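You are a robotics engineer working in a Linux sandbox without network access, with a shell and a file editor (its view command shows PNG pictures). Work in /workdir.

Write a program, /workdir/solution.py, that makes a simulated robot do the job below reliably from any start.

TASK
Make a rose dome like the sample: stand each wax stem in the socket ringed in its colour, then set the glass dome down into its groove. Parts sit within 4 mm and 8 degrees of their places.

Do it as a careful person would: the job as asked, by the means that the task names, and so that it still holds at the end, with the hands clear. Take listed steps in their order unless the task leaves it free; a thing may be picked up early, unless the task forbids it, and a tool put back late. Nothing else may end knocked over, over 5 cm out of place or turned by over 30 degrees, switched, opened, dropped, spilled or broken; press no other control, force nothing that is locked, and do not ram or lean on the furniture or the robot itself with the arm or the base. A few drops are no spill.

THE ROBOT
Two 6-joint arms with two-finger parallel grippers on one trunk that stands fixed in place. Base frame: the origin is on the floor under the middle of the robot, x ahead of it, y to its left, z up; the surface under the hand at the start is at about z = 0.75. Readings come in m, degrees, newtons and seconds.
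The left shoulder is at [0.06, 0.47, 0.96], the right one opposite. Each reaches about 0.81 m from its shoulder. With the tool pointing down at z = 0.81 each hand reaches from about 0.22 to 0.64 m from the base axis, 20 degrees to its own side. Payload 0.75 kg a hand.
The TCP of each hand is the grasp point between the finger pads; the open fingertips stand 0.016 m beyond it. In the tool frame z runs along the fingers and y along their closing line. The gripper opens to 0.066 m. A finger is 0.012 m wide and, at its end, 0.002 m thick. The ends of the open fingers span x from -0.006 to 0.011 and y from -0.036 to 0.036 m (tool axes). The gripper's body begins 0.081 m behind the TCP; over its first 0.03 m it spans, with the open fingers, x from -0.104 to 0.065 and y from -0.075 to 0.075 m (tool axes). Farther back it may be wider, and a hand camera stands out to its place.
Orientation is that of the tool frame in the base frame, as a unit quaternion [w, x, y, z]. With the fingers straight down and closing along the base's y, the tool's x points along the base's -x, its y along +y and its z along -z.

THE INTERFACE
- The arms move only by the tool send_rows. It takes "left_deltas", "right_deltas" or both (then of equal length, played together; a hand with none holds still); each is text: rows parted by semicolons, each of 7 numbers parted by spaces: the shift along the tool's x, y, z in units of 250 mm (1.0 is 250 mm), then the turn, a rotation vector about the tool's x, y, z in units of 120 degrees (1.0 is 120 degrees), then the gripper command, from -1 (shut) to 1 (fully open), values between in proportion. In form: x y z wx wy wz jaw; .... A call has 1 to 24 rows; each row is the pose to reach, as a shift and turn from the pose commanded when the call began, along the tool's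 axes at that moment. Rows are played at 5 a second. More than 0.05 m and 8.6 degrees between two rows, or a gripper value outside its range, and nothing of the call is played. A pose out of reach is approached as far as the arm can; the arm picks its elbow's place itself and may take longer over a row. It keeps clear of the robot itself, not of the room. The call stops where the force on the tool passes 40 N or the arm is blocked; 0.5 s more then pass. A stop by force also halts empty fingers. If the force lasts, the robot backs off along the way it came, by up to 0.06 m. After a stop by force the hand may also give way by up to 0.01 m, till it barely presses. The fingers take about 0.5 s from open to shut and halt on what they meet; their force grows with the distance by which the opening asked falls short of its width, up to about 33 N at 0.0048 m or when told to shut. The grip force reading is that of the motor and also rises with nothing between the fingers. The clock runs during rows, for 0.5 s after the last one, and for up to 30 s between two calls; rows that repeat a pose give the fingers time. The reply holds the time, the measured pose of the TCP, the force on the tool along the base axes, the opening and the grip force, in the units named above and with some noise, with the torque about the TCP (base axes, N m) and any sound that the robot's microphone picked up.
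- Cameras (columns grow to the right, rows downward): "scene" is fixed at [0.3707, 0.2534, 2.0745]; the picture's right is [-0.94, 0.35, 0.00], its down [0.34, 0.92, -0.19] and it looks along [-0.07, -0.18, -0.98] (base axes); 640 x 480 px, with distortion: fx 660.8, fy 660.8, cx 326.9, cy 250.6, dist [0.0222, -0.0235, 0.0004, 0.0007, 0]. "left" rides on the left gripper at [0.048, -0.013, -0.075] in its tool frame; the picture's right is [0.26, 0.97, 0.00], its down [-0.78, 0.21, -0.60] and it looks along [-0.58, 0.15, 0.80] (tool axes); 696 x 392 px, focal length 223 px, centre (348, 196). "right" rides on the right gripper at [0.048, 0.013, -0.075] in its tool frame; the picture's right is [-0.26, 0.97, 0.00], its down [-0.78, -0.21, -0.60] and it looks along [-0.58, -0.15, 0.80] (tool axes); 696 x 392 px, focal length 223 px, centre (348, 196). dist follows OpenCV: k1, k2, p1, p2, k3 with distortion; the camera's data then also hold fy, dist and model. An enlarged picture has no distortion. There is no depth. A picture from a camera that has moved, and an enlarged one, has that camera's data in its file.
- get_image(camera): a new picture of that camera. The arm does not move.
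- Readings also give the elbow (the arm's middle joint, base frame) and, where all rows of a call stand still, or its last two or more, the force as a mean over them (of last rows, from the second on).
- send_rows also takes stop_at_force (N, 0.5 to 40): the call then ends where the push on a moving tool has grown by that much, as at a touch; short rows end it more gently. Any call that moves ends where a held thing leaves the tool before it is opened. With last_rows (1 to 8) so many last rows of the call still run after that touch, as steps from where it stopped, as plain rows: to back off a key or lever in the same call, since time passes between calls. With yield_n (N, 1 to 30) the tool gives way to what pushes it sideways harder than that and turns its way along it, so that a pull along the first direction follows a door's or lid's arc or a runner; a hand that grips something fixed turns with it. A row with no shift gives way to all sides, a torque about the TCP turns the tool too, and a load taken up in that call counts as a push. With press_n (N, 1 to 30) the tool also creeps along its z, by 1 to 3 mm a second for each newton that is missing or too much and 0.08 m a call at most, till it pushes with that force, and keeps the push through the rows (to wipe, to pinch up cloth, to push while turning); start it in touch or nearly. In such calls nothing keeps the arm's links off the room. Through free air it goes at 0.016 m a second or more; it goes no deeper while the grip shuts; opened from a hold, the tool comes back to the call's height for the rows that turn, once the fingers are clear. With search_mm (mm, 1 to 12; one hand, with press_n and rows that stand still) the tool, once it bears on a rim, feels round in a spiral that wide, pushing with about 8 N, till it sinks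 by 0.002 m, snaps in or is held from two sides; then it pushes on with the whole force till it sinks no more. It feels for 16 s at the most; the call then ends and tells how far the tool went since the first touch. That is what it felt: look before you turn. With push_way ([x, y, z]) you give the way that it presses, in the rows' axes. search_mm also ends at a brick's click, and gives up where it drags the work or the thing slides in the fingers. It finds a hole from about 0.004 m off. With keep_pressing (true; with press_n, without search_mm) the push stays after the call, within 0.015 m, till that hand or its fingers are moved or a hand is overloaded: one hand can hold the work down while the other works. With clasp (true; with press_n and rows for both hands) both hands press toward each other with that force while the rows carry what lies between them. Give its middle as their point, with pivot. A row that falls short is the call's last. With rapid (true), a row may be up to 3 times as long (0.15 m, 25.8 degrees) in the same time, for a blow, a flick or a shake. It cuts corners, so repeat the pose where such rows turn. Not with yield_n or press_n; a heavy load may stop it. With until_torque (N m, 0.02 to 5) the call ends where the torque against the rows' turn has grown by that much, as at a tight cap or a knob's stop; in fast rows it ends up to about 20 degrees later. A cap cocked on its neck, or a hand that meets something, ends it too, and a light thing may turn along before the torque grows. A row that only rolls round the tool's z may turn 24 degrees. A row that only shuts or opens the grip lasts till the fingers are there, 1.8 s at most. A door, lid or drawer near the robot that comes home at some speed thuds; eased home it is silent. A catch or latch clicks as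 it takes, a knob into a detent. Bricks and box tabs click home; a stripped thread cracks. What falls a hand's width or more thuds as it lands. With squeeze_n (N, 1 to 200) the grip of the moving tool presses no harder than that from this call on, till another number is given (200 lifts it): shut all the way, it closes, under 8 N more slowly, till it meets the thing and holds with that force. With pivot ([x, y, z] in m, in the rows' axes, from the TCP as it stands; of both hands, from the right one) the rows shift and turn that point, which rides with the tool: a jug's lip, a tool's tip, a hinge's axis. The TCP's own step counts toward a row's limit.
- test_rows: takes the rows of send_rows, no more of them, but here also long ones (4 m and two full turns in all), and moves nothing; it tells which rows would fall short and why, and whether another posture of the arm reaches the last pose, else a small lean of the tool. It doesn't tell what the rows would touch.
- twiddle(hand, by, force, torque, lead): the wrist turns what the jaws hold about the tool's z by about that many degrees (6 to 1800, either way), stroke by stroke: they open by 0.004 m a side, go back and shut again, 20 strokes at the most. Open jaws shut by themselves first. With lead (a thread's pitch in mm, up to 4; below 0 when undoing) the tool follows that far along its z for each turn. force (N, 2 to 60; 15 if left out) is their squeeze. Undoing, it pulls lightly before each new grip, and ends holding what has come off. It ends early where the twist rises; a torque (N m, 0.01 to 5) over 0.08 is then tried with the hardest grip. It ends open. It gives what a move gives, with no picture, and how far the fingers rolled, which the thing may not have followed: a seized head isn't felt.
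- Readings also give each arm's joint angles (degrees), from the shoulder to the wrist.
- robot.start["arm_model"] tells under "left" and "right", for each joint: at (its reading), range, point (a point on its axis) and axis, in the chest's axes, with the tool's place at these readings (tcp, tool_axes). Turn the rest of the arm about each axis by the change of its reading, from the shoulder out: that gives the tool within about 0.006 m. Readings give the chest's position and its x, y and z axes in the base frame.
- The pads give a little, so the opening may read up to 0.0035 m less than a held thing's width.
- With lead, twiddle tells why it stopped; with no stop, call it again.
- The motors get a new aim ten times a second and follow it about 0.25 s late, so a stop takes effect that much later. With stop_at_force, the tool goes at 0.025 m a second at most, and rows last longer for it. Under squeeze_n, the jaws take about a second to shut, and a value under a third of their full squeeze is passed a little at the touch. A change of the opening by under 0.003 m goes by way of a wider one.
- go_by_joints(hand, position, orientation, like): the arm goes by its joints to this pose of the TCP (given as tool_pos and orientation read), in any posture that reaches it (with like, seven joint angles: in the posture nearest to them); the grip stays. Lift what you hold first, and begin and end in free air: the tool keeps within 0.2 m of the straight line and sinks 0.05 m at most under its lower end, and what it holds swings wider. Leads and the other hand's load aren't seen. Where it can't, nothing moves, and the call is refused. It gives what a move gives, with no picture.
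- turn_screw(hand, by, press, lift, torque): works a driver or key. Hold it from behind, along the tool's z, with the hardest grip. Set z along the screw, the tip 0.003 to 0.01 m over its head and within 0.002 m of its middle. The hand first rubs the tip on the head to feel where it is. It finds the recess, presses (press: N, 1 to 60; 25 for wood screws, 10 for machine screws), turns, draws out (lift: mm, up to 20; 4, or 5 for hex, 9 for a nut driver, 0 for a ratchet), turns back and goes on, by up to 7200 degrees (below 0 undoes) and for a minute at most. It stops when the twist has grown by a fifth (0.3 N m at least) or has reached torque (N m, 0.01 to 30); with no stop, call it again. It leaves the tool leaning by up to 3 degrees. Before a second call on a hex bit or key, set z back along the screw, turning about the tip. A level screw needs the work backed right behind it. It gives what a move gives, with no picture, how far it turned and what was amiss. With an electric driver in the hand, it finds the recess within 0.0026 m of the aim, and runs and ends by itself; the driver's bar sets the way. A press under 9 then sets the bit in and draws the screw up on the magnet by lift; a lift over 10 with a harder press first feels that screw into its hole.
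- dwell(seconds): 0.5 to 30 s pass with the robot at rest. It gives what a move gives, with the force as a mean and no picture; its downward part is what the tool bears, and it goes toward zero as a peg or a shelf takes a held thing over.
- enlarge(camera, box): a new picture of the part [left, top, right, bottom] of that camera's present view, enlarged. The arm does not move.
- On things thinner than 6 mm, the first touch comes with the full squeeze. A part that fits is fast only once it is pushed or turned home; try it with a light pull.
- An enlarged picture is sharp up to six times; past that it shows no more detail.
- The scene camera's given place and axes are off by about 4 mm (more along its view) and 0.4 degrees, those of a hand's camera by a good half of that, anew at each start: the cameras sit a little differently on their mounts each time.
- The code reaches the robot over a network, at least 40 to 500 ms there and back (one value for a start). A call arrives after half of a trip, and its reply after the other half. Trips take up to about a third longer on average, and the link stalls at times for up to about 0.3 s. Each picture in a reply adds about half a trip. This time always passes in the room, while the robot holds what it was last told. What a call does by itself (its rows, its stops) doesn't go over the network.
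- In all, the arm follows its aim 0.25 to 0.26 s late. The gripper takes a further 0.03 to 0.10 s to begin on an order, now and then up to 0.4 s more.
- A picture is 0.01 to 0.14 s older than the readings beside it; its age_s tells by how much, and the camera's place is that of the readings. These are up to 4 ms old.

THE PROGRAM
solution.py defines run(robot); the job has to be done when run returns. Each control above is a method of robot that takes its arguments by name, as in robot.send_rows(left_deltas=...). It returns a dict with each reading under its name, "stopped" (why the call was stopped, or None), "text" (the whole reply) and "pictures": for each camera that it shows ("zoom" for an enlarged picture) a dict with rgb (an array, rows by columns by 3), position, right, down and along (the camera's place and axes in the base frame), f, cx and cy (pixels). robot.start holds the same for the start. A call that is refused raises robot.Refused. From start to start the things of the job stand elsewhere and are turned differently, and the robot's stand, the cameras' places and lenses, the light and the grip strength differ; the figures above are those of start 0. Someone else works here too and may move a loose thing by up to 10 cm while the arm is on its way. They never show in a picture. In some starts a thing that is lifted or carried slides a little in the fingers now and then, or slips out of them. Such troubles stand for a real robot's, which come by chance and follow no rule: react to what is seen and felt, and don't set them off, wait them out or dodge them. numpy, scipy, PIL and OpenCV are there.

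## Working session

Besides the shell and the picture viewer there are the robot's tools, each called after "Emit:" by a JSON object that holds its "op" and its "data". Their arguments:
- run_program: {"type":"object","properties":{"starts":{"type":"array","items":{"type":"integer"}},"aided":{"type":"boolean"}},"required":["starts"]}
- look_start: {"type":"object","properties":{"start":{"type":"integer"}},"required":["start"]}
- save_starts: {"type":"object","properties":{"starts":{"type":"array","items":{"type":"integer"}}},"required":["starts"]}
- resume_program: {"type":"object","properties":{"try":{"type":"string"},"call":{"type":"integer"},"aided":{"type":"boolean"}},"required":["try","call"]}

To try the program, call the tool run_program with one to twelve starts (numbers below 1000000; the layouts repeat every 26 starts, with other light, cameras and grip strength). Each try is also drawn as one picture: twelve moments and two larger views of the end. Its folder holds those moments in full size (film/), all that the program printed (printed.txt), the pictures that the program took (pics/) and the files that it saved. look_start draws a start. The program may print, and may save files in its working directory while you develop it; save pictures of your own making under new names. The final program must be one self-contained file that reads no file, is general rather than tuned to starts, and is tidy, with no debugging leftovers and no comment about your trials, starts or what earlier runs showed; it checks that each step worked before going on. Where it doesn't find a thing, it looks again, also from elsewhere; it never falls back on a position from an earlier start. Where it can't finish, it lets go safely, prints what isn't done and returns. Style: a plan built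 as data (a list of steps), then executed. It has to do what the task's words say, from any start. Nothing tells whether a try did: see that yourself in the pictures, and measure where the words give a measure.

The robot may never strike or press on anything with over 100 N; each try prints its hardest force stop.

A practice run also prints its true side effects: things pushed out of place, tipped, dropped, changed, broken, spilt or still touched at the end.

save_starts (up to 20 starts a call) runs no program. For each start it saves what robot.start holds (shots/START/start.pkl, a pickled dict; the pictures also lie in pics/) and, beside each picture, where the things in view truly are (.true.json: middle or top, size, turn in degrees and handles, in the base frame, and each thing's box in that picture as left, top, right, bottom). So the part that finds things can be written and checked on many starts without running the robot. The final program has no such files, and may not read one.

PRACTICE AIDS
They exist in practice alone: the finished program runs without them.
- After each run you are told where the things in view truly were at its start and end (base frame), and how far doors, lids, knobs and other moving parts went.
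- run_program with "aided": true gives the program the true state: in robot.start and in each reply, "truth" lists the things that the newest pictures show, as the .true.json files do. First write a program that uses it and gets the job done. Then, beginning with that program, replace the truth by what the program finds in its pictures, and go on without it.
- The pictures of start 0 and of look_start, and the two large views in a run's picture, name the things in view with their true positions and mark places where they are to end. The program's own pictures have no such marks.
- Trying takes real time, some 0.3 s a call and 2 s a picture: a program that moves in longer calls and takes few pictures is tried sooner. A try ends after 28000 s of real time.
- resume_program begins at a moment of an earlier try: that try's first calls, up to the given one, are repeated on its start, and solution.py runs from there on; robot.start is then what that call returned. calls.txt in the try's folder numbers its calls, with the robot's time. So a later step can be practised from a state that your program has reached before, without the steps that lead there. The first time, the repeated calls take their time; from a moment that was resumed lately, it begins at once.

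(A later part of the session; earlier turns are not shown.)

```bash
cd /workdir; mkdir -p dev; cat > dev/overview.py <<'E'
import pickle,json,glob,numpy as np,cv2
ims=[]
for s in range(26):
    d=pickle.load(open(f'shots/{s}/start.pkl','rb'))
    th={}
    for c in ('scene','left','right'):
        for t in json.load(open(f'shots/{s}/pics/000_{c}.true.json'))['things']:
            th[(t['name'],tuple(t.get('centre',[])))]=t
    p=d['pictures']['scene']
    print('START',s,'cam',p['position'],p['along'],p['f'],p['rgb'].shape,'chest',d['chest position'],'sh',d['arm_model']['left']['point'][1], d['pictures']['left']['f'],d['pictures']['left'].get('dist'))
    for k,t in sorted(th.items()):
        if any(w in k[0] for w in ('stem','sprig','dome','plinth','sample','block')): print('   ',k[0],t['centre'],t['size'],t['yaw'],t['tilt'])
        else: print('      -',k[0],t.get('centre'))
    im=p['rgb'][:,:,::-1].copy(); cv2.putText(im,str(s),(10,30),0,1,(0,0,255),2)
    ims.append(cv2.resize(im,(640,480)))
ims.append(ims[0]*0)
for j in range(3):
    g=ims[j*9:j*9+9]
    cv2.imwrite(f'dev/ov{j}.png',np.vstack([np.hstack(g[i*3:i*3+3]) for i in range(3)]))
E
python3 dev/overview.py
```

```text
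START 0 cam [0.3707 0.2534 2.0745] [-0.067  -0.179  -0.9816] 660.8 (480, 640, 3) chest [0.0001, 0.0002, 0.96] sh [0.06, 0.47, 0.0] 222.8 None
    drying block [0.41, 0.175, 0.762] [0.17, 0.11, 0.025] -90.0 0
    finished sample [0.439, -0.365, 0.838] [0.116, 0.118, 0.177] -90.0 0
    glass dome [0.491, -0.17, 0.833] [0.094, 0.092, 0.167] 146.0 0
    green leaf sprig [0.308, 0.124, 0.756] [0.021, 0.022, 0.062] -14.0 80
    green leaf sprig [0.334, -0.032, 0.756] [0.021, 0.022, 0.062] -17.0 80
    green leaf sprig [0.345, 0.019, 0.756] [0.021, 0.022, 0.062] 133.0 78
    pink wax rose stem [0.541, 0.234, 0.759] [0.03, 0.03, 0.092] -103.0 81
    red wax rose stem [0.315, 0.259, 0.758] [0.03, 0.03, 0.114] -53.0 84
    walnut plinth [0.445, -0.02, 0.764] [0.116, 0.116, 0.028] -90.0 0
      - warming plate cord [0.649, -0.24, 0.757]
    yellow wax rose stem [0.356, -0.127, 0.759] [0.03, 0.03, 0.07] -51.0 78
START 1 cam [ 0.1566 -0.1241  1.7218] [ 0.2569  0.1015 -0.9611] 660.8 (480, 640, 3) chest [0.0, -0.0, 0.9601] sh [0.06, 0.47, 0.0] 222.8 None
      - blue hand fan [0.725, 0.047, 0.768]
    drying block [0.36, 0.175, 0.762] [0.17, 0.11, 0.025] -90.0 0
      - fan button [0.704, 0.041, 0.779]
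      - fan rotor [0.773, 0.061, 0.768]
    finished sample [0.389, -0.365, 0.838] [0.116, 0.118, 0.177] -90.0 0
    glass dome [0.491, -0.226, 0.833] [0.094, 0.092, 0.167] -95.0 0
    green leaf sprig [0.261, 0.15, 0.756] [0.021, 0.022, 0.062] -38.0 80
    green leaf sprig [0.435, 0.362, 0.756] [0.021, 0.022, 0.062] 152.0 78
    green leaf sprig [0.459, 0.136, 0.756] [0.021, 0.022, 0.062] 138.0 80
    pink wax rose stem [0.281, 0.015, 0.759] [0.03, 0.03, 0.092] -67.0 81
    red wax rose stem [0.525, 0.021, 0.759] [0.03, 0.03, 0.114] 15.0 83
    walnut plinth [0.395, -0.02, 0.764] [0.116, 0.116, 0.028] -90.0 0
      - warming plate [0.688, 0.263, 0.804]
      - warming plate cord [0.599, -0.24, 0.757]
    yellow wax rose stem [0.458, 0.083, 0.759] [0.03, 0.03, 0.07] -1.0 78
START 2 cam [0.6912 0.2184 1.6988] [-0.3348 -0.0822 -0.9387] 537.3 (480, 640, 3) chest [0.0001, 0.0, 0.9602] sh [0.06, 0.47, 0.0] 222.8 None
    drying block [0.46, 0.275, 0.762] [0.17, 0.11, 0.025] -90.0 0
    finished sample [0.489, -0.265, 0.838] [0.116, 0.118, 0.177] -90.0 0
    glass dome [0.465, -0.086, 0.833] [0.094, 0.092, 0.167] -143.0 0
    green leaf sprig [0.34, 0.248, 0.756] [0.021, 0.022, 0.062] 5.0 80
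    green leaf sprig [0.601, 0.254, 0.756] [0.021, 0.022, 0.062] 96.0 78
    green leaf sprig [0.607, 0.183, 0.756] [0.021, 0.022, 0.062] -172.0 80
    pink wax rose stem [0.546, 0.33, 0.759] [0.03, 0.03, 0.092] 17.0 81
    red wax rose stem [0.591, 0.387, 0.759] [0.03, 0.03, 0.114] -110.0 83
    walnut plinth [0.495, 0.08, 0.764] [0.116, 0.116, 0.028] -90.0 0
    yellow wax rose stem [0.428, 0.423, 0.759] [0.03, 0.03, 0.07] 109.0 78
START 3 cam [0.0763 0.0319 1.7138] [ 0.2569 -0.0244 -0.9661] 566.3 (480, 640, 3) chest [0.0001, 0.0, 0.9599] sh [0.06, 0.47, 0.0] 222.8 None
    drying block [0.328, 0.193, 0.762] [0.17, 0.11, 0.025] -81.0 0
      - fan button [0.704, 0.041, 0.779]
    finished sample [0.389, -0.365, 0.838] [0.116, 0.118, 0.177] -90.0 0
    glass dome [0.343, -0.219, 0.833] [0.094, 0.092, 0.167] -85.0 0
    green leaf sprig [0.269, 0.032, 0.756] [0.021, 0.022, 0.062] 77.0 80
    green leaf sprig [0.284, -0.019, 0.756] [0.021, 0.022, 0.062] -82.0 80
    green leaf sprig [0.469, 0.094, 0.756] [0.021, 0.022, 0.062] 145.0 80
    pink wax rose stem [0.256, -0.1, 0.759] [0.03, 0.03, 0.092] -168.0 81
    red wax rose stem [0.532, 0.109, 0.759] [0.03, 0.03, 0.114] -12.0 83
    walnut plinth [0.395, -0.02, 0.764] [0.116, 0.116, 0.028] -90.0 0
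      - warming plate [0.688, 0.263, 0.804]
      - warming plate cord [0.599, -0.24, 0.757]
    yellow wax rose stem [0.292, 0.279, 0.773] [0.03, 0.03, 0.07] -89.0 51
START 4 cam [0.5585 0.3147 1.8635] [-0.1413 -0.28   -0.9495] 542.5 (480, 640, 3) chest [-0.0001, 0.0001, 0.9599] sh [0.06, 0.47, 0.0] 222.8 None
    drying block [0.46, 0.225, 0.762] [0.17, 0.11, 0.025] -90.0 0
    finished sample [0.489, -0.315, 0.838] [0.116, 0.118, 0.177] -90.0 0
    glass dome [0.433, -0.171, 0.833] [0.094, 0.092, 0.167] -41.0 0
    green leaf sprig [0.455, 0.374, 0.756] [0.021, 0.022, 0.062] -11.0 78
    green leaf sprig [0.491, 0.112, 0.756] [0.021, 0.022, 0.062] 105.0 80
    green leaf sprig [0.605, 0.273, 0.756] [0.021, 0.022, 0.062] -124.0 80
    pink wax rose stem [0.636, 0.132, 0.759] [0.03, 0.03, 0.092] -24.0 81
    red wax rose stem [0.589, -0.098, 0.759] [0.03, 0.03, 0.114] 39.0 83
    walnut plinth [0.495, 0.03, 0.764] [0.116, 0.116, 0.028] -90.0 0
    yellow wax rose stem [0.388, 0.029, 0.759] [0.03, 0.03, 0.07] -78.0 78
START 5 cam [0.7584 0.1561 2.0093] [-0.3739 -0.0593 -0.9256] 660.8 (480, 640, 3) chest [-0.0001, 0.0001, 0.9601] sh [0.06, 0.47, 0.0] 222.8 None
      - blue hand fan [0.725, 0.097, 0.768]
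    drying block [0.36, 0.225, 0.762] [0.17, 0.11, 0.025] -90.0 0
      - fan button [0.704, 0.091, 0.779]
    finished sample [0.389, -0.315, 0.838] [0.116, 0.118, 0.177] -90.0 0
    glass dome [0.398, -0.145, 0.833] [0.094, 0.092, 0.167] 23.0 0
    green leaf sprig [0.236, 0.169, 0.753] [0.021, 0.022, 0.062] -20.0 69
    green leaf sprig [0.295, -0.01, 0.756] [0.021, 0.022, 0.062] -72.0 78
    green leaf sprig [0.331, 0.109, 0.756] [0.021, 0.022, 0.062] 83.0 80
      - grey petal veiner [0.704, 0.535, 0.764]
    pink wax rose stem [0.508, 0.342, 0.759] [0.03, 0.03, 0.092] 65.0 81
    red wax rose stem [0.498, 0.206, 0.759] [0.03, 0.03, 0.114] -143.0 83
    walnut plinth [0.395, 0.03, 0.764] [0.116, 0.116, 0.028] -90.0 0
      - warming plate [0.688, 0.313, 0.804]
      - warming plate cord [0.599, -0.19, 0.757]
      - white wax petal [0.641, 0.671, 0.77]
    yellow wax rose stem [0.412, 0.383, 0.759] [0.03, 0.03, 0.07] -104.0 78
START 6 cam [ 0.3905 -0.1075  1.7427] [-0.1804  0.1148 -0.9769] 557.0 (480, 640, 3) chest [-0.0001, -0.0, 0.96] sh [0.06, 0.47, 0.0] 222.8 None
    drying block [0.36, 0.175, 0.762] [0.17, 0.11, 0.025] -90.0 0
      - fan button [0.704, 0.041, 0.779]
    finished sample [0.389, -0.365, 0.838] [0.116, 0.118, 0.177] -90.0 0
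    glass dome [0.374, -0.187, 0.833] [0.094, 0.092, 0.167] -94.0 0
    green leaf sprig [0.382, 0.313, 0.756] [0.021, 0.022, 0.062] -72.0 80
    green leaf sprig [0.454, 0.291, 0.756] [0.021, 0.022, 0.062] 5.0 80
    green leaf sprig [0.551, 0.066, 0.756] [0.021, 0.022, 0.062] -103.0 78
    pink wax rose stem [0.279, 0.345, 0.759] [0.03, 0.03, 0.092] 102.0 81
    red wax rose stem [0.516, 0.163, 0.759] [0.03, 0.03, 0.114] -80.0 83
    walnut plinth [0.395, -0.02, 0.764] [0.116, 0.116, 0.028] -90.0 0
      - warming plate [0.688, 0.263, 0.804]
      - warming plate cord [0.599, -0.24, 0.757]
    yellow wax rose stem [0.245, 0.211, 0.759] [0.03, 0.03, 0.07] 159.0 78
START 7 cam [ 0.0977 -0.0078  1.6788] [ 0.235   0.0414 -0.9711] 502.3 (480, 640, 3) chest [0.0002, -0.0, 0.9602] sh [0.06, 0.47, 0.0] 222.8 None
    drying block [0.36, 0.175, 0.762] [0.17, 0.11, 0.025] -90.0 0
    finished sample [0.389, -0.365, 0.838] [0.116, 0.118, 0.177] -90.0 0
    glass dome [0.37, -0.195, 0.833] [0.094, 0.092, 0.167] -34.0 0
    green leaf sprig [0.292, 0.014, 0.756] [0.021, 0.022, 0.062] -5.0 80
    green leaf sprig [0.384, 0.07, 0.756] [0.021, 0.022, 0.062] 132.0 80
    green leaf sprig [0.519, 0.051, 0.756] [0.021, 0.022, 0.062] 104.0 80
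    pink wax rose stem [0.26, 0.207, 0.759] [0.03, 0.03, 0.092] 162.0 81
    red wax rose stem [0.272, -0.11, 0.759] [0.03, 0.03, 0.114] 178.0 83
    walnut plinth [0.395, -0.02, 0.764] [0.116, 0.116, 0.028] -90.0 0
      - warming plate [0.688, 0.263, 0.804]
      - warming plate cord [0.599, -0.24, 0.757]
    yellow wax rose stem [0.421, 0.24, 0.773] [0.03, 0.03, 0.07] -101.0 51
START 8 cam [ 0.5434 -0.2297  1.9473] [-0.1243  0.2355 -0.9639] 650.9 (480, 640, 3) chest [0.0, 0.0002, 0.9601] sh [0.06, 0.47, 0.0] 222.8 None
    drying block [0.46, 0.225, 0.762] [0.17, 0.11, 0.025] -90.0 0
    glass dome [0.533, -0.17, 0.833] [0.094, 0.092, 0.167] 166.0 0
    green leaf sprig [0.373, -0.053, 0.756] [0.021, 0.022, 0.062] 173.0 78
    green leaf sprig [0.465, 0.4, 0.756] [0.021, 0.022, 0.062] -128.0 80
    green leaf sprig [0.608, -0.033, 0.756] [0.021, 0.022, 0.062] -154.0 80
    pink wax rose stem [0.401, 0.069, 0.759] [0.03, 0.03, 0.092] 4.0 81
    red wax rose stem [0.34, 0.266, 0.754] [0.03, 0.03, 0.114] 89.0 78
    walnut plinth [0.495, 0.03, 0.764] [0.116, 0.116, 0.028] -90.0 0
      - warming plate [0.788, 0.313, 0.804]
    yellow wax rose stem [0.594, 0.206, 0.759] [0.03, 0.03, 0.07] -125.0 78
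START 9 cam [0.5894 0.2437 1.7139] [-0.2242 -0.223  -0.9487] 457.5 (480, 640, 3) chest [-0.0001, 0.0001, 0.9601] sh [0.06, 0.47, 0.0] 222.8 None
    drying block [0.46, 0.175, 0.762] [0.17, 0.11, 0.025] -90.0 0
    finished sample [0.489, -0.365, 0.838] [0.116, 0.118, 0.177] -90.0 0
    glass dome [0.521, -0.199, 0.833] [0.094, 0.092, 0.167] 129.0 0
    green leaf sprig [0.568, 0.341, 0.756] [0.021, 0.022, 0.062] -100.0 80
    green leaf sprig [0.569, 0.135, 0.756] [0.021, 0.022, 0.062] 53.0 78
    green leaf sprig [0.657, 0.254, 0.756] [0.021, 0.022, 0.062] -161.0 80
    pink wax rose stem [0.38, 0.178, 0.759] [0.03, 0.03, 0.092] -19.0 81
    red wax rose stem [0.356, 0.093, 0.757] [0.03, 0.03, 0.114] 57.0 81
    walnut plinth [0.495, -0.02, 0.764] [0.116, 0.116, 0.028] -90.0 0
    yellow wax rose stem [0.358, 0.263, 0.759] [0.03, 0.03, 0.07] -174.0 78
START 10 cam [-0.0619 -0.0443  2.0466] [ 0.2941  0.069  -0.9533] 660.8 (480, 640, 3) chest [0.0001, -0.0, 0.96] sh [0.06, 0.47, 0.0] 222.8 None
      - blue hand fan [0.725, 0.047, 0.768]
    drying block [0.36, 0.175, 0.762] [0.17, 0.11, 0.025] -90.0 0
      - fan button [0.704, 0.041, 0.779]
    finished sample [0.389, -0.365, 0.838] [0.116, 0.118, 0.177] -90.0 0
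    glass dome [0.326, -0.149, 0.833] [0.094, 0.092, 0.167] -169.0 0
    green leaf sprig [0.295, -0.006, 0.756] [0.021, 0.022, 0.062] 63.0 78
    green leaf sprig [0.306, 0.304, 0.756] [0.021, 0.022, 0.062] -27.0 80
    green leaf sprig [0.445, 0.226, 0.756] [0.021, 0.022, 0.062] 161.0 80
      - grey petal veiner [0.704, 0.485, 0.764]
    pink wax rose stem [0.259, 0.107, 0.758] [0.03, 0.03, 0.092] -61.0 82
    red wax rose stem [0.241, 0.242, 0.755] [0.03, 0.03, 0.114] 119.0 78
    walnut plinth [0.395, -0.02, 0.764] [0.116, 0.116, 0.028] -90.0 0
      - warming plate [0.688, 0.263, 0.804]
      - warming plate cord [0.599, -0.24, 0.757]
    yellow wax rose stem [0.456, 0.313, 0.759] [0.03, 0.03, 0.07] -30.0 78
START 11 cam [0.5783 0.3033 1.7775] [-0.1482 -0.231  -0.9616] 516.3 (480, 640, 3) chest [-0.0001, -0.0001, 0.9599] sh [0.06, 0.47, 0.0] 222.8 None
    drying block [0.51, 0.225, 0.762] [0.17, 0.11, 0.025] -90.0 0
    finished sample [0.539, -0.315, 0.838] [0.116, 0.118, 0.177] -90.0 0
    glass dome [0.626, -0.136, 0.833] [0.094, 0.092, 0.167] 100.0 0
    green leaf sprig [0.424, -0.011, 0.756] [0.021, 0.022, 0.062] 49.0 80
    green leaf sprig [0.47, -0.078, 0.756] [0.021, 0.022, 0.062] -30.0 80
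    green leaf sprig [0.646, 0.162, 0.756] [0.021, 0.022, 0.062] 134.0 80
    pink wax rose stem [0.431, 0.282, 0.759] [0.03, 0.03, 0.092] -20.0 81
    red wax rose stem [0.503, 0.421, 0.759] [0.03, 0.03, 0.114] -39.0 83
    walnut plinth [0.545, 0.03, 0.764] [0.116, 0.116, 0.028] -90.0 0
    yellow wax rose stem [0.416, 0.276, 0.759] [0.03, 0.03, 0.07] -123.0 78
START 12 cam [0.415  0.2409 1.7377] [-0.0846 -0.1019 -0.9912] 499.3 (480, 640, 3) chest [0.0001, 0.0, 0.96] sh [0.06, 0.47, 0.0] 222.8 None
    drying block [0.46, 0.225, 0.762] [0.17, 0.11, 0.025] -90.0 0
    finished sample [0.489, -0.315, 0.838] [0.116, 0.118, 0.177] -90.0 0
    glass dome [0.505, -0.134, 0.833] [0.094, 0.092, 0.167] -167.0 0
    green leaf sprig [0.36, 0.246, 0.756] [0.021, 0.022, 0.062] -31.0 80
    green leaf sprig [0.397, 0.106, 0.756] [0.021, 0.022, 0.062] -107.0 78
    green leaf sprig [0.446, 0.405, 0.756] [0.021, 0.022, 0.062] -15.0 80
    pink wax rose stem [0.606, 0.104, 0.759] [0.03, 0.03, 0.092] 2.0 81
    red wax rose stem [0.382, -0.02, 0.759] [0.03, 0.03, 0.114] -175.0 83
    walnut plinth [0.495, 0.03, 0.764] [0.116, 0.116, 0.028] -90.0 0
      - warming plate cord [0.699, -0.19, 0.757]
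    yellow wax rose stem [0.387, 0.342, 0.759] [0.03, 0.03, 0.07] -130.0 78
START 13 cam [ 0.0059 -0.1814  1.7288] [ 0.3435  0.11   -0.9327] 660.8 (480, 640, 3) chest [0.0001, -0.0, 0.9599] sh [0.06, 0.47, 0.0] 222.8 None
      - dial [0.7, -0.39, 0.798]
    drying block [0.36, 0.175, 0.762] [0.17, 0.11, 0.025] -90.0 0
      - fan button [0.704, 0.041, 0.779]
    finished sample [0.389, -0.365, 0.838] [0.116, 0.118, 0.177] -90.0 0
    glass dome [0.508, -0.234, 0.833] [0.094, 0.092, 0.167] 175.0 0
    green leaf sprig [0.266, 0.11, 0.756] [0.021, 0.022, 0.062] 1.0 80
    green leaf sprig [0.283, 0.035, 0.756] [0.021, 0.022, 0.062] -100.0 80
    green leaf sprig [0.483, 0.074, 0.756] [0.021, 0.022, 0.062] -1.0 78
      - kitchen timer [0.7, -0.39, 0.767]
    pink wax rose stem [0.497, 0.298, 0.759] [0.03, 0.03, 0.092] 166.0 81
    red wax rose stem [0.434, -0.125, 0.759] [0.03, 0.03, 0.114] -92.0 83
    walnut plinth [0.395, -0.02, 0.764] [0.116, 0.116, 0.028] -90.0 0
      - warming plate cord [0.599, -0.24, 0.757]
      - warming plate plug [0.674, -0.558, 0.807]
    yellow wax rose stem [0.26, -0.071, 0.759] [0.03, 0.03, 0.07] 101.0 78
START 14 cam [0.5494 0.126  1.7646] [-0.1885 -0.1391 -0.9722] 480.0 (480, 640, 3) chest [0.0, -0.0, 0.9601] sh [0.06, 0.47, 0.0] 222.8 None
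    drying block [0.46, 0.175, 0.762] [0.17, 0.11, 0.025] -90.0 0
    glass dome [0.448, -0.194, 0.833] [0.094, 0.092, 0.167] 55.0 0
    green leaf sprig [0.349, 0.286, 0.756] [0.021, 0.022, 0.062] -76.0 77
    green leaf sprig [0.378, -0.003, 0.756] [0.021, 0.022, 0.062] -21.0 80
    green leaf sprig [0.567, 0.265, 0.756] [0.021, 0.022, 0.062] 145.0 80
    pink wax rose stem [0.438, 0.353, 0.759] [0.03, 0.03, 0.092] -2.0 81
    red wax rose stem [0.608, 0.114, 0.759] [0.03, 0.03, 0.114] -153.0 83
    walnut plinth [0.495, -0.02, 0.764] [0.116, 0.116, 0.028] -90.0 0
    yellow wax rose stem [0.372, 0.173, 0.759] [0.03, 0.03, 0.07] 17.0 78
START 15 cam [0.4333 0.2201 1.7753] [ 0.0138 -0.0728 -0.9973] 481.0 (480, 640, 3) chest [-0.0001, -0.0, 0.9599] sh [0.06, 0.47, 0.0] 222.8 None
    drying block [0.46, 0.275, 0.762] [0.17, 0.11, 0.025] -90.0 0
    finished sample [0.489, -0.265, 0.838] [0.116, 0.118, 0.177] -90.0 0
    glass dome [0.481, -0.104, 0.833] [0.094, 0.092, 0.167] -57.0 0
    green leaf sprig [0.361, 0.293, 0.756] [0.021, 0.022, 0.062] 24.0 80
    green leaf sprig [0.383, 0.101, 0.756] [0.021, 0.022, 0.062] -65.0 80
    green leaf sprig [0.455, 0.163, 0.756] [0.021, 0.022, 0.062] -161.0 78
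    pink wax rose stem [0.417, 0.463, 0.759] [0.03, 0.03, 0.092] 71.0 81
    red wax rose stem [0.612, 0.202, 0.759] [0.03, 0.03, 0.114] 166.0 83
    walnut plinth [0.495, 0.08, 0.764] [0.116, 0.116, 0.028] -90.0 0
      - warming plate cord [0.699, -0.14, 0.757]
    yellow wax rose stem [0.604, 0.366, 0.759] [0.03, 0.03, 0.07] -90.0 78
START 16 cam [0.3095 0.2052 2.0921] [-0.0141 -0.1473 -0.989 ] 660.8 (480, 640, 3) chest [-0.0001, -0.0, 0.9599] sh [0.06, 0.47, 0.0] 222.8 None
    drying block [0.36, 0.175, 0.762] [0.17, 0.11, 0.025] -90.0 0
      - fan button [0.704, 0.041, 0.779]
    finished sample [0.389, -0.365, 0.838] [0.116, 0.118, 0.177] -90.0 0
    glass dome [0.329, -0.207, 0.833] [0.094, 0.092, 0.167] 98.0 0
    green leaf sprig [0.487, 0.307, 0.756] [0.021, 0.022, 0.062] -7.0 78
    green leaf sprig [0.54, 0.189, 0.756] [0.021, 0.022, 0.062] 144.0 80
    green leaf sprig [0.553, 0.052, 0.756] [0.021, 0.022, 0.062] 166.0 78
    pink wax rose stem [0.265, 0.225, 0.759] [0.03, 0.03, 0.092] 18.0 81
    red wax rose stem [0.42, -0.194, 0.759] [0.03, 0.03, 0.114] 6.0 83
    walnut plinth [0.395, -0.02, 0.764] [0.116, 0.116, 0.028] -90.0 0
      - warming plate [0.688, 0.263, 0.804]
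      - warming plate cord [0.599, -0.24, 0.757]
    yellow wax rose stem [0.272, 0.0, 0.759] [0.03, 0.03, 0.07] 161.0 78
START 17 cam [ 0.4263 -0.1267  1.7125] [-0.1785  0.118  -0.9768] 582.1 (480, 640, 3) chest [0.0, -0.0, 0.96] sh [0.06, 0.47, 0.0] 222.8 None
    drying block [0.365, 0.165, 0.762] [0.17, 0.11, 0.025] -90.0 0
    finished sample [0.389, -0.365, 0.838] [0.116, 0.118, 0.177] -90.0 0
    glass dome [0.321, -0.222, 0.833] [0.094, 0.092, 0.167] -81.0 0
    green leaf sprig [0.247, 0.221, 0.756] [0.021, 0.022, 0.062] -20.0 80
    green leaf sprig [0.289, 0.031, 0.756] [0.021, 0.022, 0.062] 86.0 80
    green leaf sprig [0.486, -0.13, 0.756] [0.021, 0.022, 0.062] 153.0 80
    pink wax rose stem [0.276, 0.136, 0.759] [0.03, 0.03, 0.092] 134.0 81
    red wax rose stem [0.411, 0.162, 0.779] [0.03, 0.03, 0.114] -62.0 78
    walnut plinth [0.395, -0.02, 0.764] [0.116, 0.116, 0.028] -90.0 0
      - warming plate cord [0.599, -0.24, 0.757]
    yellow wax rose stem [0.512, 0.119, 0.759] [0.03, 0.03, 0.07] 67.0 78
START 18 cam [ 0.7881 -0.0033  1.9991] [-3.906e-01  3.000e-04 -9.206e-01] 660.8 (480, 640, 3) chest [-0.0001, -0.0001, 0.9599] sh [0.06, 0.47, 0.0] 222.8 None
    drying block [0.41, 0.175, 0.762] [0.17, 0.11, 0.025] -90.0 0
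    finished sample [0.439, -0.365, 0.838] [0.116, 0.118, 0.177] -90.0 0
    glass dome [0.36, -0.213, 0.833] [0.094, 0.092, 0.167] -26.0 0
    green leaf sprig [0.308, 0.235, 0.756] [0.021, 0.022, 0.062] 29.0 80
    green leaf sprig [0.316, 0.052, 0.756] [0.021, 0.022, 0.062] -14.0 78
    green leaf sprig [0.331, 0.129, 0.756] [0.021, 0.022, 0.062] 139.0 78
    pink wax rose stem [0.543, -0.094, 0.759] [0.03, 0.03, 0.092] 171.0 81
    red wax rose stem [0.533, 0.233, 0.759] [0.03, 0.03, 0.114] 26.0 83
    walnut plinth [0.445, -0.02, 0.764] [0.116, 0.116, 0.028] -90.0 0
      - warming plate cord [0.649, -0.24, 0.757]
    yellow wax rose stem [0.33, -0.034, 0.759] [0.03, 0.03, 0.07] 117.0 78
START 19 cam [0.5089 0.2755 1.7026] [-0.2912 -0.2336 -0.9277] 497.7 (480, 640, 3) chest [0.0001, -0.0001, 0.96] sh [0.06, 0.47, 0.0] 222.8 None
    drying block [0.426, 0.242, 0.762] [0.17, 0.11, 0.025] -88.0 0
    finished sample [0.439, -0.315, 0.838] [0.116, 0.118, 0.177] -90.0 0
    glass dome [0.358, -0.152, 0.833] [0.094, 0.092, 0.167] -77.0 0
    green leaf sprig [0.291, 0.186, 0.753] [0.021, 0.022, 0.062] 51.0 72
    green leaf sprig [0.33, 0.008, 0.756] [0.021, 0.022, 0.062] -35.0 80
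    green leaf sprig [0.56, 0.162, 0.756] [0.021, 0.022, 0.062] -148.0 80
    pink wax rose stem [0.477, 0.277, 0.778] [0.03, 0.03, 0.092] 176.0 74
    red wax rose stem [0.497, -0.101, 0.759] [0.03, 0.03, 0.114] -83.0 83
    walnut plinth [0.445, 0.03, 0.764] [0.116, 0.116, 0.028] -90.0 0
      - warming plate cord [0.649, -0.19, 0.757]
    yellow wax rose stem [0.322, 0.311, 0.759] [0.03, 0.03, 0.07] 175.0 78
START 20 cam [0.2449 0.0721 1.7433] [ 0.0385 -0.0394 -0.9985] 439.0 (480, 640, 3) chest [-0.0, -0.0001, 0.96] sh [0.06, 0.47, 0.0] 222.8 None
    drying block [0.41, 0.175, 0.762] [0.17, 0.11, 0.025] -90.0 0
    finished sample [0.439, -0.365, 0.838] [0.116, 0.118, 0.177] -90.0 0
    glass dome [0.444, -0.189, 0.833] [0.094, 0.092, 0.167] -63.0 0
    green leaf sprig [0.335, -0.05, 0.756] [0.021, 0.022, 0.062] 3.0 80
    green leaf sprig [0.356, 0.373, 0.756] [0.021, 0.022, 0.062] -60.0 80
    green leaf sprig [0.557, 0.146, 0.756] [0.021, 0.022, 0.062] 82.0 78
    pink wax rose stem [0.299, 0.074, 0.757] [0.03, 0.03, 0.092] 58.0 78
    red wax rose stem [0.329, 0.239, 0.759] [0.03, 0.03, 0.114] -19.0 83
    walnut plinth [0.445, -0.02, 0.764] [0.116, 0.116, 0.028] -90.0 0
      - warming plate [0.738, 0.263, 0.804]
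      - warming plate cord [0.649, -0.24, 0.757]
    yellow wax rose stem [0.569, -0.024, 0.759] [0.03, 0.03, 0.07] -52.0 78
START 21 cam [-0.0664 -0.0354  2.0367] [ 0.298   0.0817 -0.9511] 660.8 (480, 640, 3) chest [0.0001, -0.0002, 0.9599] sh [0.06, 0.47, 0.0] 222.8 None
    drying block [0.36, 0.175, 0.762] [0.17, 0.11, 0.025] -90.0 0
      - fan button [0.704, 0.041, 0.779]
    finished sample [0.389, -0.365, 0.838] [0.116, 0.118, 0.177] -90.0 0
    glass dome [0.338, -0.216, 0.833] [0.094, 0.092, 0.167] 29.0 0
    green leaf sprig [0.27, 0.226, 0.756] [0.021, 0.022, 0.062] -16.0 78
    green leaf sprig [0.348, -0.101, 0.756] [0.021, 0.022, 0.062] 3.0 78
    green leaf sprig [0.531, 0.011, 0.756] [0.021, 0.022, 0.062] -150.0 80
      - grey petal veiner [0.704, 0.485, 0.764]
      - pink silicone mould sheet [0.749, 0.475, 0.754]
    pink wax rose stem [0.303, -0.034, 0.769] [0.03, 0.03, 0.092] -74.0 95
    red wax rose stem [0.268, 0.131, 0.759] [0.03, 0.03, 0.114] -5.0 83
    walnut plinth [0.395, -0.02, 0.764] [0.116, 0.116, 0.028] -90.0 0
      - warming plate [0.688, 0.263, 0.804]
      - warming plate cord [0.599, -0.24, 0.757]
      - white wax petal [0.641, 0.621, 0.77]
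    yellow wax rose stem [0.309, 0.302, 0.759] [0.03, 0.03, 0.07] -80.0 78
START 22 cam [0.2917 0.1203 1.7634] [ 0.0206 -0.0122 -0.9997] 493.4 (480, 640, 3) chest [-0.0, -0.0, 0.9601] sh [0.06, 0.47, 0.0] 222.8 None
      - blue hand fan [0.725, 0.047, 0.768]
    drying block [0.36, 0.175, 0.762] [0.17, 0.11, 0.025] -90.0 0
      - fan button [0.704, 0.041, 0.779]
    finished sample [0.389, -0.365, 0.838] [0.116, 0.118, 0.177] -90.0 0
    glass dome [0.488, -0.176, 0.833] [0.094, 0.092, 0.167] -97.0 0
    green leaf sprig [0.27, 0.018, 0.756] [0.021, 0.022, 0.062] -2.0 80
    green leaf sprig [0.332, -0.119, 0.756] [0.021, 0.022, 0.062] -149.0 78
    green leaf sprig [0.483, 0.328, 0.756] [0.021, 0.022, 0.062] -107.0 80
    pink wax rose stem [0.531, 0.113, 0.759] [0.03, 0.03, 0.092] -16.0 81
    red wax rose stem [0.266, 0.2, 0.759] [0.03, 0.03, 0.114] -158.0 83
    walnut plinth [0.395, -0.02, 0.764] [0.116, 0.116, 0.028] -90.0 0
      - warming plate [0.688, 0.263, 0.804]
      - warming plate cord [0.599, -0.24, 0.757]
    yellow wax rose stem [0.325, 0.342, 0.759] [0.03, 0.03, 0.07] 80.0 78
START 23 cam [0.2957 0.0559 1.7728] [ 0.0624 -0.0127 -0.998 ] 520.1 (480, 640, 3) chest [-0.0001, 0.0, 0.9601] sh [0.06, 0.47, 0.0] 222.8 None
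    drying block [0.459, 0.143, 0.762] [0.17, 0.11, 0.025] -91.0 0
    finished sample [0.489, -0.365, 0.838] [0.116, 0.118, 0.177] -90.0 0
    glass dome [0.543, -0.217, 0.833] [0.094, 0.092, 0.167] -125.0 0
    green leaf sprig [0.341, 0.156, 0.758] [0.021, 0.022, 0.062] 30.0 79
    green leaf sprig [0.344, 0.057, 0.756] [0.021, 0.022, 0.062] 13.0 80
    green leaf sprig [0.638, 0.031, 0.756] [0.021, 0.022, 0.062] -132.0 80
    pink wax rose stem [0.581, 0.111, 0.759] [0.03, 0.03, 0.092] -48.0 81
    red wax rose stem [0.545, 0.321, 0.759] [0.03, 0.03, 0.114] 131.0 83
    walnut plinth [0.495, -0.02, 0.764] [0.116, 0.116, 0.028] -90.0 0
    yellow wax rose stem [0.52, 0.179, 0.773] [0.03, 0.03, 0.07] 113.0 51
START 24 cam [0.5811 0.4019 1.7221] [-0.1595 -0.3303 -0.9303] 460.9 (480, 640, 3) chest [0.0001, 0.0001, 0.96] sh [0.06, 0.47, 0.0] 222.8 None
    drying block [0.46, 0.225, 0.762] [0.17, 0.11, 0.025] -90.0 0
    finished sample [0.489, -0.315, 0.838] [0.116, 0.118, 0.177] -90.0 0
    glass dome [0.537, -0.139, 0.833] [0.094, 0.092, 0.167] -45.0 0
    green leaf sprig [0.371, -0.032, 0.756] [0.021, 0.022, 0.062] 31.0 80
    green leaf sprig [0.388, 0.086, 0.756] [0.021, 0.022, 0.062] -151.0 78
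    green leaf sprig [0.633, 0.141, 0.756] [0.021, 0.022, 0.062] -179.0 80
    pink wax rose stem [0.391, 0.351, 0.759] [0.03, 0.03, 0.092] 82.0 81
    red wax rose stem [0.411, -0.146, 0.759] [0.03, 0.03, 0.114] 7.0 83
    walnut plinth [0.495, 0.03, 0.764] [0.116, 0.116, 0.028] -90.0 0
    yellow wax rose stem [0.583, 0.39, 0.759] [0.03, 0.03, 0.07] -179.0 78
START 25 cam [0.4711 0.2797 2.0868] [-0.1777 -0.2157 -0.9602] 660.8 (480, 640, 3) chest [0.0001, 0.0002, 0.9599] sh [0.06, 0.47, 0.0] 222.8 None
    drying block [0.36, 0.175, 0.762] [0.17, 0.11, 0.025] -90.0 0
    finished sample [0.389, -0.365, 0.838] [0.116, 0.118, 0.177] -90.0 0
    glass dome [0.37, -0.218, 0.833] [0.094, 0.092, 0.167] -43.0 0
    green leaf sprig [0.247, -0.024, 0.756] [0.021, 0.022, 0.062] -18.0 80
    green leaf sprig [0.496, 0.089, 0.756] [0.021, 0.022, 0.062] 175.0 78
    green leaf sprig [0.51, 0.01, 0.756] [0.021, 0.022, 0.062] -8.0 78
    pink wax rose stem [0.329, 0.373, 0.759] [0.03, 0.03, 0.092] 58.0 81
    red wax rose stem [0.299, -0.011, 0.759] [0.03, 0.03, 0.114] -177.0 83
    walnut plinth [0.395, -0.02, 0.764] [0.116, 0.116, 0.028] -90.0 0
      - warming plate [0.688, 0.263, 0.804]
    yellow wax rose stem [0.308, 0.291, 0.759] [0.03, 0.03, 0.07] 131.0 78
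```

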